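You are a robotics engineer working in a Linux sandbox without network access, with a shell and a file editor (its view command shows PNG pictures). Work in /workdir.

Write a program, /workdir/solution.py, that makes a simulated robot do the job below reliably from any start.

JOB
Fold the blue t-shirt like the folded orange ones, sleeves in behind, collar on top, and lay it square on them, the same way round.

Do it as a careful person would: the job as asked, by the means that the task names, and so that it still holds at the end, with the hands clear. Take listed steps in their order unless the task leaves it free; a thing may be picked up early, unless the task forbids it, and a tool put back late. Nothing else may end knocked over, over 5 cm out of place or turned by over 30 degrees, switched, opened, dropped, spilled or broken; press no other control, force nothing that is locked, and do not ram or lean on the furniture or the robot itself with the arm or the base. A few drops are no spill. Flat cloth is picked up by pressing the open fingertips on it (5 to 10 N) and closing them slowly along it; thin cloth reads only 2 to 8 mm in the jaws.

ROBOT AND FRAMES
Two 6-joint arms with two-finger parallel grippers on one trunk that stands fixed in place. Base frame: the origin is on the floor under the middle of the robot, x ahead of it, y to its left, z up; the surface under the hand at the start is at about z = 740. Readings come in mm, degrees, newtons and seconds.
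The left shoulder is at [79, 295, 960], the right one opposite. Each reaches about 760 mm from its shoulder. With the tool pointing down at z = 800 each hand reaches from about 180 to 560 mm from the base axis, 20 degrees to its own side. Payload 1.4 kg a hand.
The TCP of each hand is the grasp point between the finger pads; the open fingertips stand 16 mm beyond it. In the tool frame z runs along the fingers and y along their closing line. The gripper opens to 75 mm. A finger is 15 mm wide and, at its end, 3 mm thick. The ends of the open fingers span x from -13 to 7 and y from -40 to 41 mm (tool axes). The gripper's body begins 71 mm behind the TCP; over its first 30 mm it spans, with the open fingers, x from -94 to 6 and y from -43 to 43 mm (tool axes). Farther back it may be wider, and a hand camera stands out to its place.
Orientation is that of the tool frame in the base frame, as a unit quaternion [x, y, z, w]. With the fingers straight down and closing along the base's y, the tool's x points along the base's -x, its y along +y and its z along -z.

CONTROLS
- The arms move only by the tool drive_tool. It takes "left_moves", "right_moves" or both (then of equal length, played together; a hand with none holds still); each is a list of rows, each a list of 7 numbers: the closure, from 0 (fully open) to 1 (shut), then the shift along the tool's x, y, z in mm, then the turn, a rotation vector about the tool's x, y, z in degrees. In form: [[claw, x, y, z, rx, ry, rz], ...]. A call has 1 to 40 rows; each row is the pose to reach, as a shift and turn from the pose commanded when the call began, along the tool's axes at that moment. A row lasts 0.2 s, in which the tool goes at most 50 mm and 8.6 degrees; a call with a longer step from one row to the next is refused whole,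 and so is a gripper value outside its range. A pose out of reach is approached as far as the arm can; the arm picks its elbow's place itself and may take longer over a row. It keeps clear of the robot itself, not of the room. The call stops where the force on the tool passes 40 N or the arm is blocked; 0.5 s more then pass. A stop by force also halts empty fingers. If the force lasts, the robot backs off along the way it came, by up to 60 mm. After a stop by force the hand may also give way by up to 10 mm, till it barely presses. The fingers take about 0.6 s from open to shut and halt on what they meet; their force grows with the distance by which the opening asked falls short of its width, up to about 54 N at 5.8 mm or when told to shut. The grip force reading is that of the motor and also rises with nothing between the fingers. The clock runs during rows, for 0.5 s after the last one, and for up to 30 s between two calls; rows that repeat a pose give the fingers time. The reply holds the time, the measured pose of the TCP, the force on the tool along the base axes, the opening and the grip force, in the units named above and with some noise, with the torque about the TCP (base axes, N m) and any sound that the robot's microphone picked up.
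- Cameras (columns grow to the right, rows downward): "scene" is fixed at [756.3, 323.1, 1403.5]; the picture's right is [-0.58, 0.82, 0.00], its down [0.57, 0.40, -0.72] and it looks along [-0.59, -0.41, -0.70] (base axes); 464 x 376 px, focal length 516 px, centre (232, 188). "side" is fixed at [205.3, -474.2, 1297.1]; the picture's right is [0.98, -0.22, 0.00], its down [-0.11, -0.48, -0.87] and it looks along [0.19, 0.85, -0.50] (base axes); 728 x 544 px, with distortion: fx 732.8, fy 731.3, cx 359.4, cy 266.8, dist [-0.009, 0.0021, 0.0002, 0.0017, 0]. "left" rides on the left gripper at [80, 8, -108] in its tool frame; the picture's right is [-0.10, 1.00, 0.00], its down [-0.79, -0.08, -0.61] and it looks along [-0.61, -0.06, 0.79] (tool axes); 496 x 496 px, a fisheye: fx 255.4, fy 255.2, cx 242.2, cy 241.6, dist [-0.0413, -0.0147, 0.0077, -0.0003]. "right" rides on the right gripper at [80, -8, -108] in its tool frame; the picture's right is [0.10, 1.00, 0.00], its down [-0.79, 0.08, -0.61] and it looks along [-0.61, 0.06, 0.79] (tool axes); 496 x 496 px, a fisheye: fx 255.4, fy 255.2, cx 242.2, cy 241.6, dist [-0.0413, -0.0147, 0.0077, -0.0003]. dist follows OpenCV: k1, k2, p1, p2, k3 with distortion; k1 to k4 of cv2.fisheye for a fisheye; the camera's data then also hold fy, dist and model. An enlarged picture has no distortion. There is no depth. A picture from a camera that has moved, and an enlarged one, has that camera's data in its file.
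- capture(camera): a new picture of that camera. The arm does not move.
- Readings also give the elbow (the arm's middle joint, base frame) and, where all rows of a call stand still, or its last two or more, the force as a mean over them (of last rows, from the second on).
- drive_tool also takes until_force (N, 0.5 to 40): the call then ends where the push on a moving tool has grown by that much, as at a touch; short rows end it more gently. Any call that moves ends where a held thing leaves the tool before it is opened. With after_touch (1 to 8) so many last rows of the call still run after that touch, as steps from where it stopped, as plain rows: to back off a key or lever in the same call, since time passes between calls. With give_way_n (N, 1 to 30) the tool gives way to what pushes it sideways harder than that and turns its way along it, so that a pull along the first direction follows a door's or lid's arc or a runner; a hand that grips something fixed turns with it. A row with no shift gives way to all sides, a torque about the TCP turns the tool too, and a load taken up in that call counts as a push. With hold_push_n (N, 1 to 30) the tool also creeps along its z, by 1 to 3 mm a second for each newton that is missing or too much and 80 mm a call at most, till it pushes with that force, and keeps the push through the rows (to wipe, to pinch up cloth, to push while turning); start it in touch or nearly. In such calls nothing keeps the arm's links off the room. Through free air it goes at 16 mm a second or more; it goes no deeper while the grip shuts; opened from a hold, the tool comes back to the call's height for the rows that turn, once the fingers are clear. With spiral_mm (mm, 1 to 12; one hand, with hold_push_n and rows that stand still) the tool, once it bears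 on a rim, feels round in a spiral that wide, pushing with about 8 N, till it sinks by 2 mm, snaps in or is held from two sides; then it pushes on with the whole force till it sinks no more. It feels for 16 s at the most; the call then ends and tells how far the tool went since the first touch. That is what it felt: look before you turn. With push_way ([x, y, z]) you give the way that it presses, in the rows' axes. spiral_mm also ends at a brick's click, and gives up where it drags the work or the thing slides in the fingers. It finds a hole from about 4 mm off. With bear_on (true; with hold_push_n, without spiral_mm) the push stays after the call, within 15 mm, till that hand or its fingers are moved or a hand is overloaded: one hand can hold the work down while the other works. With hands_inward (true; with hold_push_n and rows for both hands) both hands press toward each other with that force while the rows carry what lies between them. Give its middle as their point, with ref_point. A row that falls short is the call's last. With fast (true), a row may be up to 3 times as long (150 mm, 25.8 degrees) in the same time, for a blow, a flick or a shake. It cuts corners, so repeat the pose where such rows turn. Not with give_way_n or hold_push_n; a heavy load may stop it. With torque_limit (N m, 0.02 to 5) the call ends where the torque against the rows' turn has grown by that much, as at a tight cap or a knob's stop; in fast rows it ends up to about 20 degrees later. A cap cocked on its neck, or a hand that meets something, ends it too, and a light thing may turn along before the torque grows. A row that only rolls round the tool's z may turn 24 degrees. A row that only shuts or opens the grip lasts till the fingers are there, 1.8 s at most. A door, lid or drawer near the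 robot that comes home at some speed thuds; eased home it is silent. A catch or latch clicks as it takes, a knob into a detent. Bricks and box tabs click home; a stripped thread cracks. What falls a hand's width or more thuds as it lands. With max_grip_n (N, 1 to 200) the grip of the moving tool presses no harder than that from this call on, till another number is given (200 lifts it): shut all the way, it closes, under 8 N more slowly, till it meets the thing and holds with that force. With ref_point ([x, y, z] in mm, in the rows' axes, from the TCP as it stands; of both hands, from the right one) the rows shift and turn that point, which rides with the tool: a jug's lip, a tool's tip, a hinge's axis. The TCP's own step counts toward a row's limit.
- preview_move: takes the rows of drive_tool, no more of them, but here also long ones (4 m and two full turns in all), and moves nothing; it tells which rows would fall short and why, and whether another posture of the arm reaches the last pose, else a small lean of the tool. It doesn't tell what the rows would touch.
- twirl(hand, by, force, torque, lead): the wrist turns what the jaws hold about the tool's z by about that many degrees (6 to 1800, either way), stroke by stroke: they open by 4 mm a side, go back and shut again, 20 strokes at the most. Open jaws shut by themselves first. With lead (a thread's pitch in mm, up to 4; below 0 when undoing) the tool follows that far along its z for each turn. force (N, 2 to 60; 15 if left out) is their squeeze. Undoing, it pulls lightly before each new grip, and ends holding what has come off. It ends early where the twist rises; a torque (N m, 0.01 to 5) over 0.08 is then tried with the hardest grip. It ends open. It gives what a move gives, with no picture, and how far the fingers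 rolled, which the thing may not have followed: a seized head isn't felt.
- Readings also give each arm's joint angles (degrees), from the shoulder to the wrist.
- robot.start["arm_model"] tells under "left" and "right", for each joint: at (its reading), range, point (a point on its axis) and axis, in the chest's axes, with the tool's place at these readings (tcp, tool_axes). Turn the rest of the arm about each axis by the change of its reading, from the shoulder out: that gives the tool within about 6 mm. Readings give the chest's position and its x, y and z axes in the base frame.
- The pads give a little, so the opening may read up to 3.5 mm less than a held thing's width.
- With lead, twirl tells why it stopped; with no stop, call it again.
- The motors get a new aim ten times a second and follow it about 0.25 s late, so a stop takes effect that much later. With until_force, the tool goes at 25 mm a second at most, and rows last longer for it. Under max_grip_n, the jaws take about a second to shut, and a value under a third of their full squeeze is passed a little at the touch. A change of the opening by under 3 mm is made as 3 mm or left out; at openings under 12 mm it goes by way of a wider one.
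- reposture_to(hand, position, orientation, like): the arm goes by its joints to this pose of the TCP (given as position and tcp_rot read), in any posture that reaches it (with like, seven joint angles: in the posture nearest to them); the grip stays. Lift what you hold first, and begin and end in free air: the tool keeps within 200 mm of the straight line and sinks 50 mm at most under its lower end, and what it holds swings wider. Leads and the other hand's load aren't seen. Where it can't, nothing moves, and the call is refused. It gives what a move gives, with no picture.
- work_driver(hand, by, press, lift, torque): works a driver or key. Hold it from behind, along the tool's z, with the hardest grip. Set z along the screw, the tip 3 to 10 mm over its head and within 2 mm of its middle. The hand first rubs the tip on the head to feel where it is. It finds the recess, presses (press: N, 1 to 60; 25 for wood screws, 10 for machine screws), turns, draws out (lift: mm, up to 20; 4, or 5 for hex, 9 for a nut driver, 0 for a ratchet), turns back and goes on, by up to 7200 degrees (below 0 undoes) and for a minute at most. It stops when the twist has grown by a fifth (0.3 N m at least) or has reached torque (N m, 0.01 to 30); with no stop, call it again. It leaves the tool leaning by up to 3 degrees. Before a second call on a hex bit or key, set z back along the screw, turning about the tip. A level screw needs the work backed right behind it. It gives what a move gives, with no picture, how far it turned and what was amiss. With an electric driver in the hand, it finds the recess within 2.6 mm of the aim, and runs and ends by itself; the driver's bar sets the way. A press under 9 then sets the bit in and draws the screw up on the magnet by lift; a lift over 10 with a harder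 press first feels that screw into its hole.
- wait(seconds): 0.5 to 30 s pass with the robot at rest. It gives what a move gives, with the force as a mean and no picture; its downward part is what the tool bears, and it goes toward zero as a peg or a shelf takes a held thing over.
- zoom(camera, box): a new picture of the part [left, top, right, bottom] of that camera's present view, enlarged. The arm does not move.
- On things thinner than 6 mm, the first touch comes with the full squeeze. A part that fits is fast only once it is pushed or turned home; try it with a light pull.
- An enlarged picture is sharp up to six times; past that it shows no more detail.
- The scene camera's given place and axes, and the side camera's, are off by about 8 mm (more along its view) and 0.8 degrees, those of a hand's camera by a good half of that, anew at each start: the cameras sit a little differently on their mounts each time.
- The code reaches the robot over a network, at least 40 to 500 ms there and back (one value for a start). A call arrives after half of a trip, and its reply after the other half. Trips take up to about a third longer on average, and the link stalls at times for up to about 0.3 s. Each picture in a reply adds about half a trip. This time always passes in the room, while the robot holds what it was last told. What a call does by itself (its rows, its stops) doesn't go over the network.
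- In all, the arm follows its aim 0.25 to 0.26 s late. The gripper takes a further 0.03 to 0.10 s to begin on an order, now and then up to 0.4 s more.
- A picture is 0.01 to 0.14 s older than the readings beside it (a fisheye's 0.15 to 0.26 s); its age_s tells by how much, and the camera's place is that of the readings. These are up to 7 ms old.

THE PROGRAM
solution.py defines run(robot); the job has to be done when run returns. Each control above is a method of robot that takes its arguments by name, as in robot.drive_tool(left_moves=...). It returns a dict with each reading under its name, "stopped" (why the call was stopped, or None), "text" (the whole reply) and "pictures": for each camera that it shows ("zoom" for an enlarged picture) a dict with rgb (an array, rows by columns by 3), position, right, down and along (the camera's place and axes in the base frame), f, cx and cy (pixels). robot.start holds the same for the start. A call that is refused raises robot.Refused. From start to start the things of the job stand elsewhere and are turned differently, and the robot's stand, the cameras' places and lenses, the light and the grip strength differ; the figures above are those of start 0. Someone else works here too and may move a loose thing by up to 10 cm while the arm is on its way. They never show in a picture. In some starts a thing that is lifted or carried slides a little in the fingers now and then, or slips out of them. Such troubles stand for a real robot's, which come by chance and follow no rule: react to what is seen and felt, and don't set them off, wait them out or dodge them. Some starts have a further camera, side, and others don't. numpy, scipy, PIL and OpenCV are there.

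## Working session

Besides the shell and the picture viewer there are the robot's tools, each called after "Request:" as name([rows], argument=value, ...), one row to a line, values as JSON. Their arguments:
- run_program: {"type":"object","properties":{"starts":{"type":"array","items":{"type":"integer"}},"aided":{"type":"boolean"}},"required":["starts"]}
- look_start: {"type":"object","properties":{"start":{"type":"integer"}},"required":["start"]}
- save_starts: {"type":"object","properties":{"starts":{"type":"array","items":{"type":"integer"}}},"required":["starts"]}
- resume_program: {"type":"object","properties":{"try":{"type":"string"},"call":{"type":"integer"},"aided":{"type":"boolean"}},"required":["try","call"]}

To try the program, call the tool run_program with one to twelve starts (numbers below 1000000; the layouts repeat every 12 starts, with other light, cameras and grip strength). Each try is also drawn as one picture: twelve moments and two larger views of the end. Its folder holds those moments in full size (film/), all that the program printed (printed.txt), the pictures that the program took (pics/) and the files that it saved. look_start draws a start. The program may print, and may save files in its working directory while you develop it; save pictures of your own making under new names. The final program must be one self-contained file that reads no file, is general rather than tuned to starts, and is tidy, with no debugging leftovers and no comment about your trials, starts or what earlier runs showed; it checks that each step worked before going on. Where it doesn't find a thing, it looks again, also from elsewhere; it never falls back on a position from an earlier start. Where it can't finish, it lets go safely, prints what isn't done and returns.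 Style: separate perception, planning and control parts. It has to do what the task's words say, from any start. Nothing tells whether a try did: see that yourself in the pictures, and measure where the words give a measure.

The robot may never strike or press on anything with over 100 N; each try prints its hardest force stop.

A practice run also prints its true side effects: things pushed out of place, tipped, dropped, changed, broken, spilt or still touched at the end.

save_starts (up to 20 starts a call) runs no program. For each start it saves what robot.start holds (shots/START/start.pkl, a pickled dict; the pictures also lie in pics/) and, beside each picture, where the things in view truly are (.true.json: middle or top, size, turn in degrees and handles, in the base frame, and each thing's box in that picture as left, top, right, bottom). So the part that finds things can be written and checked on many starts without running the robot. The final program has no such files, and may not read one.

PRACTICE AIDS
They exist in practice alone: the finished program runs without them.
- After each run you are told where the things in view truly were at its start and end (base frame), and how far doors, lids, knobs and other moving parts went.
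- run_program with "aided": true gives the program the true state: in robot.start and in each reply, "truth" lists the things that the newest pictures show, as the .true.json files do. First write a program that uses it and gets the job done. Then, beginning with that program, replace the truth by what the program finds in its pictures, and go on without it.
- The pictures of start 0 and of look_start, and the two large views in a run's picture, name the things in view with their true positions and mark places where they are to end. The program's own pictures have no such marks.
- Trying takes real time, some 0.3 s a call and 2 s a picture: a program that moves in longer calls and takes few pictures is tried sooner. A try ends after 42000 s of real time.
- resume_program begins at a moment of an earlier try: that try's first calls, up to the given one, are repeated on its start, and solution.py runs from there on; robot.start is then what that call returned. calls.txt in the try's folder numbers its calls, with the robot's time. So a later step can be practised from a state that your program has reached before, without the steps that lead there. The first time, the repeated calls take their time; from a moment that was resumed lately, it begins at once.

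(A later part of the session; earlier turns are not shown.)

```bash
cd /workdir; cat src/h_job.py
```

```text
# ======================================================================================
# The job. Each step looks whether the one before it worked, acts, and names the step that follows.
# ======================================================================================

MAX_STEPS = 22


class Job:
    def __init__(self, robot):
        self.calibration = Calibration(robot.start)
        self.arms = Arms(robot, self.calibration)
        self.space = self.arms.space
        self.planner = self.laid = self.pile_home = None
        self.whereabouts = np.array([450.0, 0.0])
        self.kinds = []

    def do(self):
        self.get_bearings()
        self.go_on(self.spread)

    def go_on(self, step):
        failures = 0
        for _ in range(MAX_STEPS):
            try:
                step, failures = step(), 0
            except (Failure, self.arms.robot.Refused) as trouble:
                print(f"{step.__name__}: {trouble}")
                self.set_down()
                failures += 1
                if failures > 1:
                    step = self.spread
            if step is None:
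                return
        raise Failure("the shirt is not folded and stacked")

    # ---- Looking ----

    def take_pictures(self, poses):
        with self.arms.route() as route:
            route.move({hand: poses.get(hand, survey_pose(hand, self.whereabouts)) for hand in HANDS}, QUICK)
            route.pause(2)
        return [self.arms.picture(hand) for hand in poses]

    def sweep(self):
        return [picture for joints in SWEEP
                for picture in self.take_pictures({hand: pose_at(hand, np.array(joints, float)) for hand in HANDS})]

    def search(self, colour, heights, pictures=None):
        """Roughly where the garment of this colour is, from the picture of a sweep that shows the most of it."""
        surveys = [Survey([picture], self.calibration.table, colour, heights) for picture in pictures or self.sweep()]
        found = [survey for survey in surveys if survey.found]
        if not found:
            raise Failure(f"nothing {colour.__name__} is on the table")
        return np.median([survey.centre for survey in found], axis=0)

    def get_bearings(self):
        pictures = self.sweep()
        if self.calibration.fit(pictures) < 0.6 and self.calibration.fit(self.sweep()) < 0.4:
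            raise Failure("the table's edges are not clear")
        self.arms.take_bearings()
        pictures = [self.calibration.locate(picture) for picture in pictures]
        self.whereabouts = self.search(Picture.blue, FLAT, pictures)
        self.look_at_pile(self.search(Picture.orange, PILED, pictures))

    def survey(self, poses, colour, heights):
        pictures = self.take_pictures(poses)
        survey = Survey(pictures, self.calibration.table, colour, heights)
        if survey.found:
            outline = at_height(survey.outline, heights[-1])
            pictures += [self.arms.picture(picture.hand, picture.box_around(outline)) for picture in pictures]
            survey = Survey(pictures, self.calibration.table, colour, heights)
        return survey

    def overlook(self, place):
        near = min(HANDS, key=lambda hand: norm(place - shoulder(hand)[:2]))
        return {near: overlook_pose(self.space, near, place)}

    def look_at_pile(self, place):
        for _ in range(3):
            survey = self.survey(self.overlook(place), Picture.orange, PILED)
            if survey.found and survey.face_up and not survey.cut_off:
                known = self.space.pile
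                self.space.pile = Rectangle.around(survey.outline).facing(survey.centre - survey.print_centre)
                if not known or norm(known.centre - self.space.pile.centre) > 20:
                    self.planner = Planner(self.space)
                return
            place = survey.centre if survey.found else self.search(Picture.orange, PILED)
        raise Failure("the pile of orange shirts was not found")

    def look_at_shirt(self, heights=FLAT):
        for attempt in range(3):
            poses = {} if heights == STACKED else {hand: survey_pose(hand, self.whereabouts) for hand in HANDS}
            if attempt == 1 or not poses:
                poses.update(self.overlook(self.whereabouts))
            survey = self.survey(poses, Picture.blue, heights)
            self.whereabouts = survey.centre if survey.found else self.search(Picture.blue, FLAT)
            if survey.found and (attempt == 2 or not survey.cut_off):
                return survey
        raise Failure("the blue shirt was not found")

    # ---- Handling ----

    def pinch(self, poses, width, slide=(0.0, 0.0)):
        with self.arms.route() as route:
            add_pinch(route, poses, width, slide)
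        if not all(self.arms.holds_cloth(hand) for hand in poses):
            raise Failure("a pinch came up empty")

    def pull_taut(self, span, height):
        """Spread the hands till they lag behind their aim; returns the length of the cloth between them."""
        gap = span.gap
        while span.gap - gap < 24 and span.gap < 600:
            span = span.moved(wider=55)
            try:
                with self.arms.route() as route:
                    route.move(span.poses(self.space, height), BRISK)
                    route.pause(1)
            except Unreachable:
                break
            gap = norm(self.arms.pose("left")[:3] - self.arms.pose("right")[:3])
        return gap - 8

    def tow(self, tow):
        self.pinch({tow.hand: tow.pose}, NARROW, -(GRIP - 3) * heading(tow.stops[0][2]))
        with self.arms.route() as route:
            add_tow(route, tow.hand, tow.stops)
        self.whereabouts = tow.stops[-1][0] - 100 * heading(tow.stops[-1][2])

    def shove(self, shove):
        """Feel for the table beside the pile, then push along it."""
        hand, first = shove.hand, backed(shove.poses[0])
        self.pile_home = self.pile_home or self.space.pile
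        with self.arms.route() as route:
            route.jaws([hand], shove.width)
            route.move({hand: withdrawn(hand, lifted(first, 100), 60), OTHER[hand]: parked(OTHER[hand])}, QUICK)
            add_touch(route, {hand: first}, shove.width)
        sink = np.clip(self.arms.pose(hand)[2] - TABLE_Z, -14, 3) - 4
        self.space.pile = None
        try:
            with self.arms.route() as route:
                add_shove(route, hand, lifted(shove.poses, sink))
        finally:
            self.space.pile = shove.end

    def set_down(self):
        """After a mishap: lay on the table whatever still hangs from a hand, open the jaws and lift them."""
        for _ in range(3):
            self.arms.take_bearings()
            holding = [hand for hand in HANDS if self.arms.holds_cloth(hand) and self.arms.pose(hand)[2] > TABLE_Z + 100]
            try:
                with self.arms.route() as route:
                    route.jaws([hand for hand in HANDS if hand not in holding], OPENING)
                    route.pause(2)
                    if holding:
                        add_lowering(route, holding[-1], self.planner.home)
                        self.whereabouts = self.planner.home.span.moved(150).middle
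                    route.move({hand: lifted(route.end(hand), max(TABLE_Z + 130 - route.end(hand)[2], 0)) for hand in HANDS}, BRISK)
                return
            except Failure as trouble:
                print(f"letting go: {trouble}")
        self.arms.open_jaws()

    # ---- Steps ----

    def spread(self, survey=None):
        """Hang the shirt from both hands, shake it and lay it out; from a fold line, this makes the first long fold."""
        lie = Lie(survey or self.look_at_shirt())
        holds = list(outline_holds(lie.survey, self.laid))
        if lie.known:
            holds += [*lengthwise_holds(lie), *corner_holds(lie)]
        holds.sort(key=lambda hold: hold.cost + 0.5 * self.kinds[-4:].count(hold.kind) * (hold.kind != "outline"))
        hold, poses, lay, collar = self.planner.spreading(lie, holds, self.arms.row)
        self.kinds.append(hold.kind)
        self.laid = None
        self.pinch(poses, hold.width)
        hanging, height = lay.span.moved(0.45 * lay.travel, -12), hold.hang + 70
        with self.arms.route() as route:
            add_carry(route, hanging, height, QUICK)
        if hold.slack:
            hanging = replace(hanging, gap=self.pull_taut(hanging, height) - 10)
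            found = self.planner.lay(hold, hanging.gap + 10, np.sign(lay.travel), collar)
            lay = replace(found, span=replace(found.span, yaws=lay.span.yaws, limit=lay.span.limit))
        with self.arms.route() as route:
            route.move(hanging.poses(self.space, height), BRISK)
            add_shakes(route, hanging, height)
            add_lay(route, lay.span, lay.travel, hold.hang, 8 if hold.lengthwise else 13)
        self.laid, self.whereabouts = lay.span, lay.span.moved(0.45 * lay.travel).middle
        return self.tuck if collar else self.spread

    def tuck(self):
        """Fold the second side in behind, which leaves a strip."""
        survey = self.look_at_shirt()
        fold = second_fold(Lie(survey))
        if fold is None:
            return self.spread(survey)
        poses, way = self.planner.tucking(*fold)
        self.laid = None
        self.pinch(poses, NARROW, GRIP * fold[1])
        with self.arms.route() as route:
            add_tuck(route, Span.held_by(poses), way)
        return self.halve

    def halve(self):
        """Lift the strip by its middle and lay it with the lower half underneath."""
        survey = self.look_at_shirt(FOLDED)
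        strip = survey.face_up and survey.box(survey.print_centre - survey.centre)
        if not strip or not is_neat(survey, strip, (440, 505), (170, 232), 18):
            return self.spread(survey)
        middle = strip.point(strip.local(survey.outline)[:, 0].max() - FOLDED_LENGTH, 0)
        across = left_of(strip.along)
        edges = survey.shape.stretch(middle, across) + [SIDE_INSET, -SIDE_INSET]
        plan = self.planner.halving(Span.between(*(middle + edges[::-1, None] * across)), strip.width + 15, self.arms.row)
        if not plan:
            self.tow(self.planner.haul(strip, (0, 180), lambda moved: self.planner.halving_cost(moved.centre, moved.angle)))
            return self.halve
        poses, lay = plan
        self.pinch(poses, NARROW)
        with self.arms.route() as route:
            add_halving(route, lay)
        self.whereabouts = lay.span.moved(HALF_HANG / 2).middle
        return self.stack

    def stack(self):
        """Push the pile to where both hands reach over it, and lay the folded shirt on it."""
        self.look_at_pile(self.space.pile.centre)
        survey = self.look_at_shirt(FOLDED)
        packet = survey.face_up and survey.frame(survey.centre - survey.print_centre)
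        if not packet or not is_neat(survey, packet, (205, 280), (175, 260), 30):
            return self.spread(survey)
        pile = self.space.pile
        if self.planner.stacking_cost(pile) > STACKING_COST:
            self.shove(self.planner.shove(pile, self.planner.stacking_cost, packet, reversible=True))
            return self.stack
        poses = self.planner.stacking(packet, shoulder_spots(survey, packet))
        self.pinch(poses, NARROW, -(GRIP - 3) * packet.along)
        poses = {hand: self.arms.pose(hand) for hand in HANDS}
        with self.arms.route() as route:
            add_stacking(route, Span.held_by(poses), *self.planner.pile_lay(packet, poses))
        return self.inspect

    def inspect(self):
        self.whereabouts = self.space.pile.centre
        packet = self.look_at_shirt(STACKED).frame(self.space.pile.along)
        for _ in range(3):
            if not self.pile_home or misplacement(self.space.pile, self.pile_home) < 4:
                break
            pile = self.space.pile
            self.shove(self.planner.shove(pile, lambda moved: misplacement(moved, self.pile_home)))
            self.whereabouts = self.space.pile.centre
            old, packet = packet, self.look_at_shirt(STACKED).frame(self.space.pile.along)
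            self.space.pile = pile.carried(old, packet)


def is_neat(survey, box, lengths, widths, ragged):
    return (lengths[0] < box.length < lengths[1] and widths[0] < box.width < widths[1]
            and box.outside(survey.outline).max() < ragged)


def run(robot):
    job = Job(robot)
    try:
        job.do()
        print("The blue shirt lies folded on the pile.")
    except (Failure, robot.Refused) as trouble:
        job.set_down()
        print(f"Not done: {trouble}")
```

```bash
cd /workdir; cat src/f_steps.py
```

```text
# ======================================================================================
# Planning: where to take hold of the shirt, and where to lay it
# ======================================================================================

# Distances of the two long folds from the shirt's middle. They close in toward the hem, which ends
# underneath and widens a little while it hangs.
HEM_FOLD, TOP_FOLD, SEAM = 98.0, 106.0, 152.0
INSET, SIDE_INSET, COLLAR_INSET = 20.0, 12.0, 45.0
FINGER_FACE, SHOVE_LAG = 7.0, 12.0  # from the fingertips' middle to their flat side; how far they trail when pushing
STACKING_COST = 1.5  # at most, for the pile to count as within reach of both hands
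FRICTION_RADII = np.array([75.0, 115.0])  # between which the pile's friction on the table acts


@dataclass
class Hold:
    """Two spots by which to hang the shirt. In a lengthwise hold the first is on the hem."""
    kind: str
    cost: float
    spots: np.ndarray
    closings: tuple
    hang: float = 440.0
    body: np.ndarray = None  # in a lengthwise hold, the way from the held line to the shirt's middle
    slack: bool = True  # whether there may be cloth to pull out between the spots

    @property
    def lengthwise(self):
        return self.body is not None

    @property
    def width(self):
        return NARROW if self.lengthwise else WIDE


def lengthwise_holds(lie):
    """Along a fold line or a side seam: hung from these, the rest of the shirt falls straight."""
    for side, (hem, top) in itertools.product((1, -1), itertools.product((HEM_FOLD, SEAM), (TOP_FOLD, SEAM))):
        ends, misses = lie.line(side * hem, side * top)
        way, on_fold = unit(ends[1] - ends[0]), SEAM not in (hem, top)
        if norm(ends[1] - ends[0]) > 280:
            cost = (0.0 if on_fold else 1.5) + np.maximum(misses - 8, 0).sum() / 18 + 3.5 * (1 - lie.wing(side))
            yield Hold("fold" if on_fold else "seam", cost, ends + np.outer([INSET, -INSET], way), (bearing(way) + 90,) * 2,
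                       SLEEVE_TIP[0] + (hem + 3 * top) / 4 - 22, -side * lie.spread.across, misses.max() > 15 or not on_fold)


def corner_holds(lie):
    """By two of the shirt's own corners, which lets fall what is turned in at the other end."""
    hem, tip, shoulder_ = (HEM_CORNER, 135.0), (SLEEVE_TIP, 197.0), (SHOULDER, 240.0)
    collar_in, hem_in = lie.miss((0.0, 440.0)) > 15, lie.miss((0.0, 15.0)) > 15
    pairs = [("side", 4.2, 430, (hem, side), (tip, side)) for side in (1, -1)]
    pairs += [("hem", 4.0 if collar_in else 7.0, 450, (hem, 1), (hem, -1)),
              ("shoulders", 3.5 if hem_in else 4.5, 410, (shoulder_, 1), (shoulder_, -1)),
              ("sleeves", 5.5, 370, (tip, 1), (tip, -1))]
    for kind, cost, hang, *ends in pairs:
        tips = np.array([np.multiply(point, [side, 1]) for (point, _), side in ends])
        inward = np.array([heading(way) * [side, 1] for (_, way), side in ends])
        spots = lie.spread.on_table(tips + 28 * inward)
        if lie.survey.shape.outside(spots).max() < -4:
            yield Hold(kind, cost + np.maximum(lie.miss(tips) - 10, 0).sum() / 15, spots,
                       tuple(bearing(spots - lie.spread.on_table(tips)) + 90), hang)


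def outline_holds(survey, laid):
    """By two corners of the outline. What hung lowest, or juts out sharply, is likely a corner of the shirt."""
    corners = survey.corners()
    tips = np.array([corner.tip for corner in corners])
    worth = np.clip((np.array([corner.sharpness for corner in corners]) - 50) / 90, 0, 1)
    depth = abs((tips - laid.middle) @ heading(laid.angle)) if laid else np.zeros(len(tips))
    worth = np.maximum(worth, 1.3 * (depth / max(depth.max(), 120)) ** 4)
    for i, j in itertools.combinations(range(len(corners)), 2):
        apart, same_line = norm(tips[i] - tips[j]), laid is not None and max(depth[i], depth[j]) < 90
        if apart > 130:
            yield Hold("outline", 9.0 - worth[i] - worth[j] - min(apart, 420) / 200 + 2.0 * same_line,
                       np.array([corners[k].tip + 28 * corners[k].inward for k in (i, j)]),
                       tuple(bearing(corners[k].inward) + 90 for k in (i, j)))


def second_fold(lie):
    """The spots and the way to the body for the second long fold, if the first is made and the rest lies well."""
    if not (lie.known and lie.survey.face_up):
        return None
    side, heights = max((1, -1), key=lie.wing), np.linspace(40, 400, 10)
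    edge = np.array([lie.survey.shape.stretch(lie.spread.on_table((0, v)), -side * lie.spread.across)[1] for v in heights])
    line = np.polyfit(heights, edge, 1)
    hem, top = np.polyval(line, [0, top_edge(TOP_FOLD)])
    ends, misses = lie.line(side * (2 * HEM_FOLD - hem), side * (2 * TOP_FOLD - top))
    flaws = [abs(edge - np.polyval(line, heights)).max() / 14, abs(hem - HEM_FOLD) / 28, abs(top - TOP_FOLD) / 18,
             lie.panel_flaw(-side * 75, side * 115) / 18, misses.max() / 22, (1 - lie.wing(side)) / 0.35]
    print('flaws', np.round(flaws, 2), round(hem), round(top))  # DEV
    if max(flaws) > 1:
        return None
    return ends + np.outer([INSET, -INSET], unit(ends[1] - ends[0])), -side * lie.spread.across


def shoulder_spots(survey, packet):
    """Where the left and the right hand pinch the folded shirt: through all layers, behind its shoulders."""
    across = left_of(packet.along)
    ends = [packet.point(0, side * (packet.width / 2 - 25)) for side in (1, -1)]
    middle = packet.point(min(survey.shape.stretch(end, packet.along)[1] for end in ends) - COLLAR_INSET, 0)
    edges = survey.shape.stretch(middle, across) + [SIDE_INSET + 4, -SIDE_INSET - 4]
    return middle + edges[::-1, None] * across


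def trailed(way, pull, distance, box):
    """Which way a garment's edge leads once it has been drawn so far in the direction `pull`."""
    arm = box.length / 2 - GRIP / 2
    pivot = arm + (box.length ** 2 + box.width ** 2) / (13 * arm)
    return pull + 2 * np.degrees(np.arctan(np.tan(np.radians(wrap(way - pull)) / 2) * np.exp(-distance / pivot)))


def leading_with(box, turn):
    """The box as it is moved: its length runs toward the edge that lies `turn` (quarter turns, in degrees) from its top."""
    sides = (box.width, box.length) if turn % 180 else (box.length, box.width)
    return Rectangle(box.centre, box.angle + turn, *sides)


def shoved(box, drift, bend, run):
    """Where a box gets to on an arc that sets off `drift` beside its length and curves by `bend` radians a mm."""
    turn = np.degrees(bend * run)
    chord = run * np.sinc(turn / 360)
    return replace(box, centre=box.centre + chord[..., None] * heading(box.angle + drift + turn / 2), angle=box.angle + turn)


def push_offsets(box, drift, bend):
    """Between which places, left of its rear side's middle, a push has to act for the box to follow that arc."""
    return -np.multiply.outer(FRICTION_RADII ** 2, bend) - box.length / 2 * np.sin(np.radians(drift))


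def misplacement(boxes, home):
    return (norm(boxes.centre - home.centre) / 12) ** 2 + (wrap(boxes.angle - home.angle) / 6) ** 2


def cheapest(costs, extra, limit=200):
    """The index at which the costs, with an `extra` cost that is dear to reckon, are least, and that total."""
    best = (int(np.argmin(costs)), np.inf)
    for index in np.argsort(costs)[:limit]:
        if costs[index] >= best[1]:
            break
        best = min(best, (index, costs[index] + extra(index)), key=lambda found: found[1])
    return best


@dataclass
class Lay:
    """Where the hands end when they lay the cloth, and how far ahead of that they begin."""
    span: Span
    travel: float
    cost: float


@dataclass
class Tow:
    """One hand's pinch on an edge, and the stops through which it draws it."""
    hand: str
    pose: np.ndarray
    stops: list


@dataclass
class Shove:
    """One hand's opening and poses as it pushes the pile, where that ends, and where it is bound for."""
    hand: str
    width: float
    poses: np.ndarray
    end: Rectangle
    goal: Rectangle
    cost: float


class Planner:
    """Chooses poses and places so that each step is in reach and leaves the next one in reach."""

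    def __init__(self, space):
        self.space, self.table = space, space.calibration.table
        self.bare = Space(space.calibration)
        self.reach = functools.partial(Reach, space.calibration)
        self._halving_cost = functools.lru_cache(None)(self._halving_cost)

    def home(self):
        """A good place to lay the shirt, however it is held."""
        return self.lay(Hold("any", 0.0, None, None), 400.0, 1)

    @staticmethod
    def _spans(gap, turns, step):
        angle, x, y = (a.ravel() for a in np.meshgrid(turns, np.arange(80.0, 720, step), np.arange(-640.0, 641, step)))
        return Span(np.c_[x, y], angle, gap)

    def _overhang(self, points, margin=10.0):
        return (np.maximum(self.table.outside(points) + margin, 0) / 50) ** 2

    def _crowding(self, boxes, pile=None, margin=25.0):
        pile = pile or self.space.pile
        gap = np.minimum(pile.outside(boxes.corners()).min(0), boxes.outside(pile.corners()[:, None]).min(0))
        return (np.maximum(margin - np.minimum(gap, pile.outside(boxes.centre)), 0) / 16) ** 2

    def _lay_costs(self, spans, trail, hang, yaws):
        """For each span, the cost and the travel of laying there; `yaws` gives a hand's choice of yaws at a place."""
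        def cost(height, ahead):
            return sum(self.reach(height).cost(hand, place, *yaws(hand, place))
                       for hand in HANDS for place in [spans.place(hand, trail * ahead)])

        travels = hang + np.array([25.0, 0, -25, -55, -90, -130])
        starts = np.array([cost(50 * round(hang / 50 + 0.4), travel) + (max(hang + 25 - travel, 0) / 55) ** 2 for travel in travels])
        cloth = Rectangle(spans.moved(trail * 0.37 * hang).middle, spans.angle, 0.84 * hang, spans.gap + 30)
        swept = Rectangle(spans.moved(trail * (hang / 2 - 35)).middle, spans.angle, hang + 70, spans.gap + 50)
        costs = cost(12, 0) + cost(12, -55) + starts.min(0) + self._overhang(cloth.corners()).sum(0) + self._crowding(swept)
        return costs, trail * travels[starts.argmin(0)]

    def _pinch_costs(self, spans, *closings):
        return sum(self.reach(0).cost(hand, place, *(closing + turn for closing in closings for turn in (90, -90)))
                   + 4 * self._overhang(place, 25) for hand in HANDS for place in [spans.place(hand)])

    def lay(self, hold, gap, trail, collar=None):
        """Where to lay the held shirt; with `collar`, the hand at that end, this makes the first long fold."""
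        spans = self._spans(gap, np.arange(-60.0, 61, 5), 20)
        if hold.lengthwise:
            costs, travels = self._lay_costs(spans, trail, hold.hang, lambda *_: (spans.angle + 90, spans.angle - 90))
            beyond = hold.hang - SLEEVE_TIP[0] + TOP_FOLD - (15 if collar else 0)
            costs += self._pinch_costs(spans.moved(trail * beyond, 425 - gap), spans.angle)
        else:
            costs, travels = self._lay_costs(spans, trail, hold.hang, lambda hand, place: [outward(hand, place)])
            costs += 0.3 * self._pinch_costs(spans.moved(trail * 300, 400 - gap), *(spans.angle + np.c_[[0, 45, 90, 135]]))
        if collar:
            middles, ups = spans.moved(trail * (TOP_FOLD - GRIP)).middle, spans.angle + 90 * SIDE[collar]
            index, cost = cheapest(costs, lambda i: min(self.halving_cost(middles[i], ups[i]), 4.0), 1500)
        else:
            index, cost = costs.argmin(), costs.min()
        return Lay(spans.pick(index), travels[index], cost)

    def spreading(self, lie, holds, start):
        """The first of these holds that is in reach: it, the poses that pinch it, its lay, and the hand at the collar
        if this makes the first long fold."""
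        for hold in holds:
            for cost, poses, lay, collar in sorted(self._ways_to_hold(hold, lie.survey.face_up), key=lambda way: way[0]):
                route = Route(self.space, start)
                add_pinch(route, poses, hold.width)
                add_carry(route, lay.span.moved(0.45 * lay.travel), hold.hang + 70, QUICK)
                add_lay(route, lay.span, lay.travel, hold.hang, 12)
                if route.possible():
                    return hold, poses, lay, collar
        raise Unreachable("no hold on the shirt is in reach")

    def _ways_to_hold(self, hold, face_up):
        play = 20 if hold.lengthwise else 60
        for order in ([0, 1], [1, 0]):
            spots, closings = hold.spots[order], np.array(hold.closings)[order]
            span = Span.between(*spots)
            if abs(wrap(span.angle)) > 125 or not self.space.together(spots, closings, play)[1]:
                continue
            trail, collar = 1, None
            if hold.lengthwise:
                trail = np.sign(hold.body @ heading(span.angle)) * (1 if face_up else -1)
                collar = HANDS[order.index(1)] if hold.kind == "fold" and face_up else None
            lay = self.lay(hold, max(span.gap + 8, 400), trail, collar)
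            turn = wrap(lay.span.angle - span.angle)
            wishes = [outward(hand, lay.span.place(hand, min(lay.travel / 2, 0))) for hand in HANDS]
            if hold.lengthwise:
                wishes = [wish + wrap(lay.span.angle + 90 - wish, 180) for wish in wishes]
            cost, poses = self.space.together(spots, closings, play, np.array(wishes) - turn)
            if poses:
                lay.span = replace(lay.span, gap=span.gap + 8, yaws=Span.held_by(poses).yaws, limit=105 if hold.lengthwise else 50)
                yield cost + lay.cost + abs(turn) / 90, poses, lay, collar

    def tucking(self, spots, body):
        """The poses that pinch the second long fold, and which way of their span the body lies."""
        ways = [self.space.together(spots[order] + GRIP * body, [bearing(body)] * 2, 20, slide=GRIP * body)
                for order in ([0, 1], [1, 0]) if abs(wrap(Span.between(*spots[order]).angle)) < 110]
        _, poses = min(ways, key=lambda way: way[0])
        if not poses:
            raise Unreachable("the second long fold is out of reach")
        return poses, np.sign(body @ heading(Span.held_by(poses).angle))

    def halving_poses(self, span):
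        places = [span.place(hand) for hand in HANDS]
        if self.table.outside(places).max() > -20:
            return np.inf, None
        return self.space.together(places, [span.angle] * 2, 20)

    def halving_cost(self, middle, up):
        """The cost of pinching across a strip at `middle`, with some room for it lying a little elsewhere."""
        return self._halving_cost(*np.round(middle / 20).astype(int).tolist(), int(round(wrap(up) / 5)))

    def _halving_cost(self, x, y, up):
        return self.halving_poses(Span(20.0 * np.array([x, y]), 5.0 * up, HEM_FOLD + TOP_FOLD - 2 * SIDE_INSET - 10))[0]

    def halving(self, span, width, start):
        """The poses that pinch across the strip at this span, and its lay; nothing if that is out of reach."""
        cost, poses = self.halving_poses(span)
        if cost > 6:
            return None
        lay = self.packet_lay(Span.held_by(poses), width)
        route = Route(self.space, start)
        add_pinch(route, poses, NARROW)
        add_halving(route, lay)
        return (poses, lay) if route.possible() else None

    def packet_lay(self, held, width):
        """Where to lay the shirt that hangs by its middle, so that both hands can take it to the pile from there."""
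        spans = replace(self._spans(held.gap - 4, np.arange(-100.0, 101, 5), 20), yaws=held.yaws)
        yaws = dict(zip(HANDS, held.yaws))
        costs, travels = self._lay_costs(spans, 1, HALF_HANG, lambda hand, place: [
            natural_yaw(hand, place, spans.angle + yaws[hand], spans.limit)])
        for hand in HANDS:
            off = wrap(spans.angle + yaws[hand] - outward(hand, spans.place(hand)))
            costs += (np.maximum(abs(off) - spans.limit, 0) / 25) ** 2
        packets = Rectangle(spans.moved(FOLDED_LENGTH / 2 - GRIP).middle, spans.angle, FOLDED_LENGTH, width)
        near = np.nonzero(costs < costs.min() + 8)[0]
        collars = spans.pick(near).moved(HALF_HANG - 20 - COLLAR_INSET)
        costs = (costs[near] + np.minimum(self._inward_cost(collars, 0, 0, NARROW), 8)
                 + (wrap(collars.angle - self.berth.angle) / 45) ** 2 + self._crowding(packets.pick(near), self.berth, 50))

        def tightness(index):
            poses = spans.pick(near[index]).poses(self.space, 15)
            return max(8 - self.space.margins(np.array([poses[hand] for hand in HANDS])).min(), 0) ** 2 / 16

        index, cost = cheapest(costs, tightness, 400)
        return Lay(spans.pick(near[index]), travels[near[index]], cost)

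    def _hitch_cost(self, hand, hitch, way):
        return np.maximum(*(self.reach(0).cost(hand, hitch + out * heading(way), way + 90, way - 90) for out in (0, GRIP)))

    def _inward_cost(self, spans, height, *aheads):
        """The cost of both hands standing at the spans, and ahead of them, with their fingers sloping toward each other."""
        return sum(np.max([self.reach(height).cost(hand, spans.place(hand, ahead), spans.angle - 90 * SIDE[hand],
                                                   spans.angle - 70 * SIDE[hand]) for ahead in aheads], 0) for hand in HANDS)

    def stacking_cost(self, piles):
        """The cost of laying the folded shirt on a pile that stands there."""
        spans = Span(piles.point(piles.length / 2 - 20 - COLLAR_INSET, 0), piles.angle, piles.width - 25)
        beyond = sum(np.maximum(norm(spans.place(hand) - shoulder(hand)[:2]) - 590, 0) for hand in HANDS)
        return np.minimum(self._inward_cost(spans, PILE_HEIGHT + 20, 0, NARROW) + self._inward_cost(spans, 250, -190), 5) + beyond / 25

    def berth(self):
        """Where the pile will stand once both hands reach over it."""
        pile = self.space.pile
        for _ in range(3):
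            if self.stacking_cost(pile) > STACKING_COST:
                pile = self.shove(pile, self.stacking_cost, reversible=True).goal
        return pile

    def stacking(self, packet, spots):
        """The poses that pinch the folded shirt behind its shoulders."""
        wishes = [packet.angle - 90 * SIDE[hand] for hand in HANDS]
        _, poses = self.space.together(spots, [packet.angle] * 2, 20, wishes, -GRIP * packet.along)
        if not poses:
            raise Unreachable("the folded shirt's collar is out of reach")
        return poses

    def pile_lay(self, packet, poses):
        """The lay that brings the shirt, pinched at these poses, square onto the pile; and how far it hangs."""
        pile, held = self.space.pile, Span.held_by(poses)
        along, across = packet.local(held.middle)
        span = replace(held, middle=pile.point(along, across), angle=held.angle + wrap(pile.angle - packet.angle), floor=PILE_HEIGHT)
        hang = packet.length / 2 + along + 5
        return Lay(span, -hang - 15, 0.0), hang

    def shove(self, pile, goal_cost, garment=None, reversible=False):
        """The push on one side of the pile that leaves it best placed, keeping clear of the garment's box."""
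        drift, bend, run = (a.ravel() for a in np.meshgrid(np.arange(-20.0, 21, 4), np.linspace(-1 / 200, 1 / 200, 25),
                                                           np.arange(15.0, 601, 10)))
        shoves = []
        for turn in (90, -90, 0, 180):
            box = leading_with(pile, turn)
            ends = shoved(box, drift, bend, run)
            gains = goal_cost(pile) - goal_cost(leading_with(ends, -turn))
            costs = np.where(gains > 0.3, run / 300 + (drift / 20) ** 2 + (bend * 300) ** 2 - gains, np.inf)
            for share in (0.0, 0.5, 1.0):
                boxes = shoved(box, drift, bend, share * run)
                places = boxes.point(-box.length / 2, push_offsets(box, drift, bend).mean(0)[:, None])
                costs += np.min([np.maximum(norm(places - shoulder(hand)[:2]) - 560, 0) / 15
                                 + np.maximum(abs(wrap(boxes.angle + 180 - outward(hand, places))) - 130, 0) / 2
                                 for hand in HANDS], 0)
                costs += share * (self._overhang(boxes.corners(), 15).sum(0) + (self._crowding(boxes, garment) if garment else 0))

            def effort(i):
                cost = self._shoving(box, drift[i], bend[i], run[i], garment).cost
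                if reversible and cost < np.inf:
                    cost += self._shoving(leading_with(ends.pick(i), 180), drift[i], -bend[i], run[i]).cost
                return cost

            i, cost = cheapest(costs, effort, 250)
            shove = self._shoving(box, drift[i], bend[i], run[i], garment)
            shoves.append(replace(shove, end=leading_with(shove.end, -turn), goal=leading_with(shove.goal, -turn), cost=cost))
        best = min(shoves, key=lambda shove: shove.cost)
        if best.cost == np.inf:
            raise Unreachable("the pile cannot be pushed to where it is wanted")
        return best

    def _shoving(self, box, drift, bend, run, garment=None):
        """The best way to push the box along this arc: with both fingers, which steer it, or with a single leaning tip,
        which reaches farther but may only go a short way before the next look."""
        def poses_for(hand, distance):
            boxes = shoved(box, drift, bend, np.linspace(0, distance + SHOVE_LAG, int(distance / 46) + 2))
            places = boxes.point(-box.length / 2 - FINGER_FACE, offsets[..., None])
            yaws = natural_yaw(hand, places, boxes.angle + 180, np.where(leans > 0, 105, 180))
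            poses = np.broadcast_arrays(*np.moveaxis(at_height(places, 0.0), -1, 0), yaws, tilts,
                                        leans * np.sign(outward(hand, places) - yaws)[:, :1])
            return np.stack(poses, -1), abs(wrap(yaws - boxes.angle - 180)).max(1)

        acts = push_offsets(box, drift, bend)
        variants = [*itertools.product(range(-24, 25, 12), (-14, -8), [0]), *itertools.product([0], [-12], (10, 22, 35))]
        offsets, tilts, leans = (variants + np.array([acts.mean(), 0, 0])).T[..., None]
        costs = (np.where(leans > 0, 1.0 + leans / 35, ((acts - offsets) / 30) ** 4) + (tilts + 14) / 15).max(1)
        fits = (abs(offsets) < box.width / 2 - np.where(leans > 0, 25, 60))[:, 0]
        ways = []
        for hand in HANDS:
            poses, askew = poses_for(hand, run)
            least = self.bare.room(hand, np.concatenate([backed(poses[:, :1]), poses], 1))[0].min((1, 2))
            if garment:
                least = np.minimum(least, garment.outside(backed(poses[:, 0])) - 35)
            totals = np.where(fits & (least > 1.5) & (askew < 35), costs + np.maximum(6 - least, 0) / 4, np.inf)
            ways.append((totals.min(), hand, totals.argmin()))
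        cost, hand, variant = min(ways)
        width, stroke = (0.0, run / np.ceil(run / 110)) if leans[variant] else (OPENING, run)
        return Shove(hand, width, poses_for(hand, stroke)[0][variant], shoved(box, drift, bend, stroke),
                     shoved(box, drift, bend, run), cost)

    def haul(self, garment, edges, next_cost):
        """The straight tow along the table, by one of these edges, that leaves the garment best for the next step."""
        options = []
        for turn in edges:
            box = leading_with(garment, turn)
            arm = box.length / 2 - GRIP
            hitch = box.point(arm, 0)
            off, distance = (a.ravel() for a in np.meshgrid(np.arange(-90.0, 91, 7.5), np.arange(30.0, 451, 30)))
            costs = distance / 300 + (off / 60) ** 2
            for share in (0.5, 1.0):
                end = hitch + share * distance[:, None] * heading(box.angle + off)
                way = trailed(box.angle, box.angle + off, share * distance, box)
                moved = Rectangle(end - arm * heading(way), way, box.length, box.width)
                costs += self._crowding(moved) / 2 + self._overhang(moved.corners(), -40).sum(0) / 4
            for hand in HANDS:
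                reach = (self._hitch_cost(hand, hitch[None], box.angle)
                         + self.reach(12).cost(hand, end + 55 * heading(way), *(way + np.array([[60], [90], [120], [-60], [-90], [-120]]))))
                index, cost = cheapest(costs + reach, lambda i: next_cost(leading_with(moved.pick(i), -turn)))
                options.append((cost, hand, hitch, box.angle, off[index], distance[index], box))
        cost, hand, hitch, way, off, distance, box = min(options, key=lambda option: option[0])
        if cost == np.inf:
            raise Unreachable("the shirt cannot be drawn to where both hands reach it")
        return self._tow(hand, [(hitch + run * heading(way + off), 16.0, trailed(way, way + off, run, box))
                                for run in distance * np.array([0, 0.1, 0.4, 0.7, 1])])

    def _tow(self, hand, stops):
        (hitch, _, way), (end, _, last_way) = stops[0], stops[-1]
        wish = outward(hand, (hitch + end) / 2) - wrap(last_way - way) / 2
        stance = self.space.stance(hand, hitch, way, 20, wish + wrap(way + 90 - wish, 180), -GRIP * heading(way))
        if not len(stance.costs):
            raise Unreachable("the edge of the shirt is out of reach")
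        return Tow(hand, stance.poses[0], stops)
```

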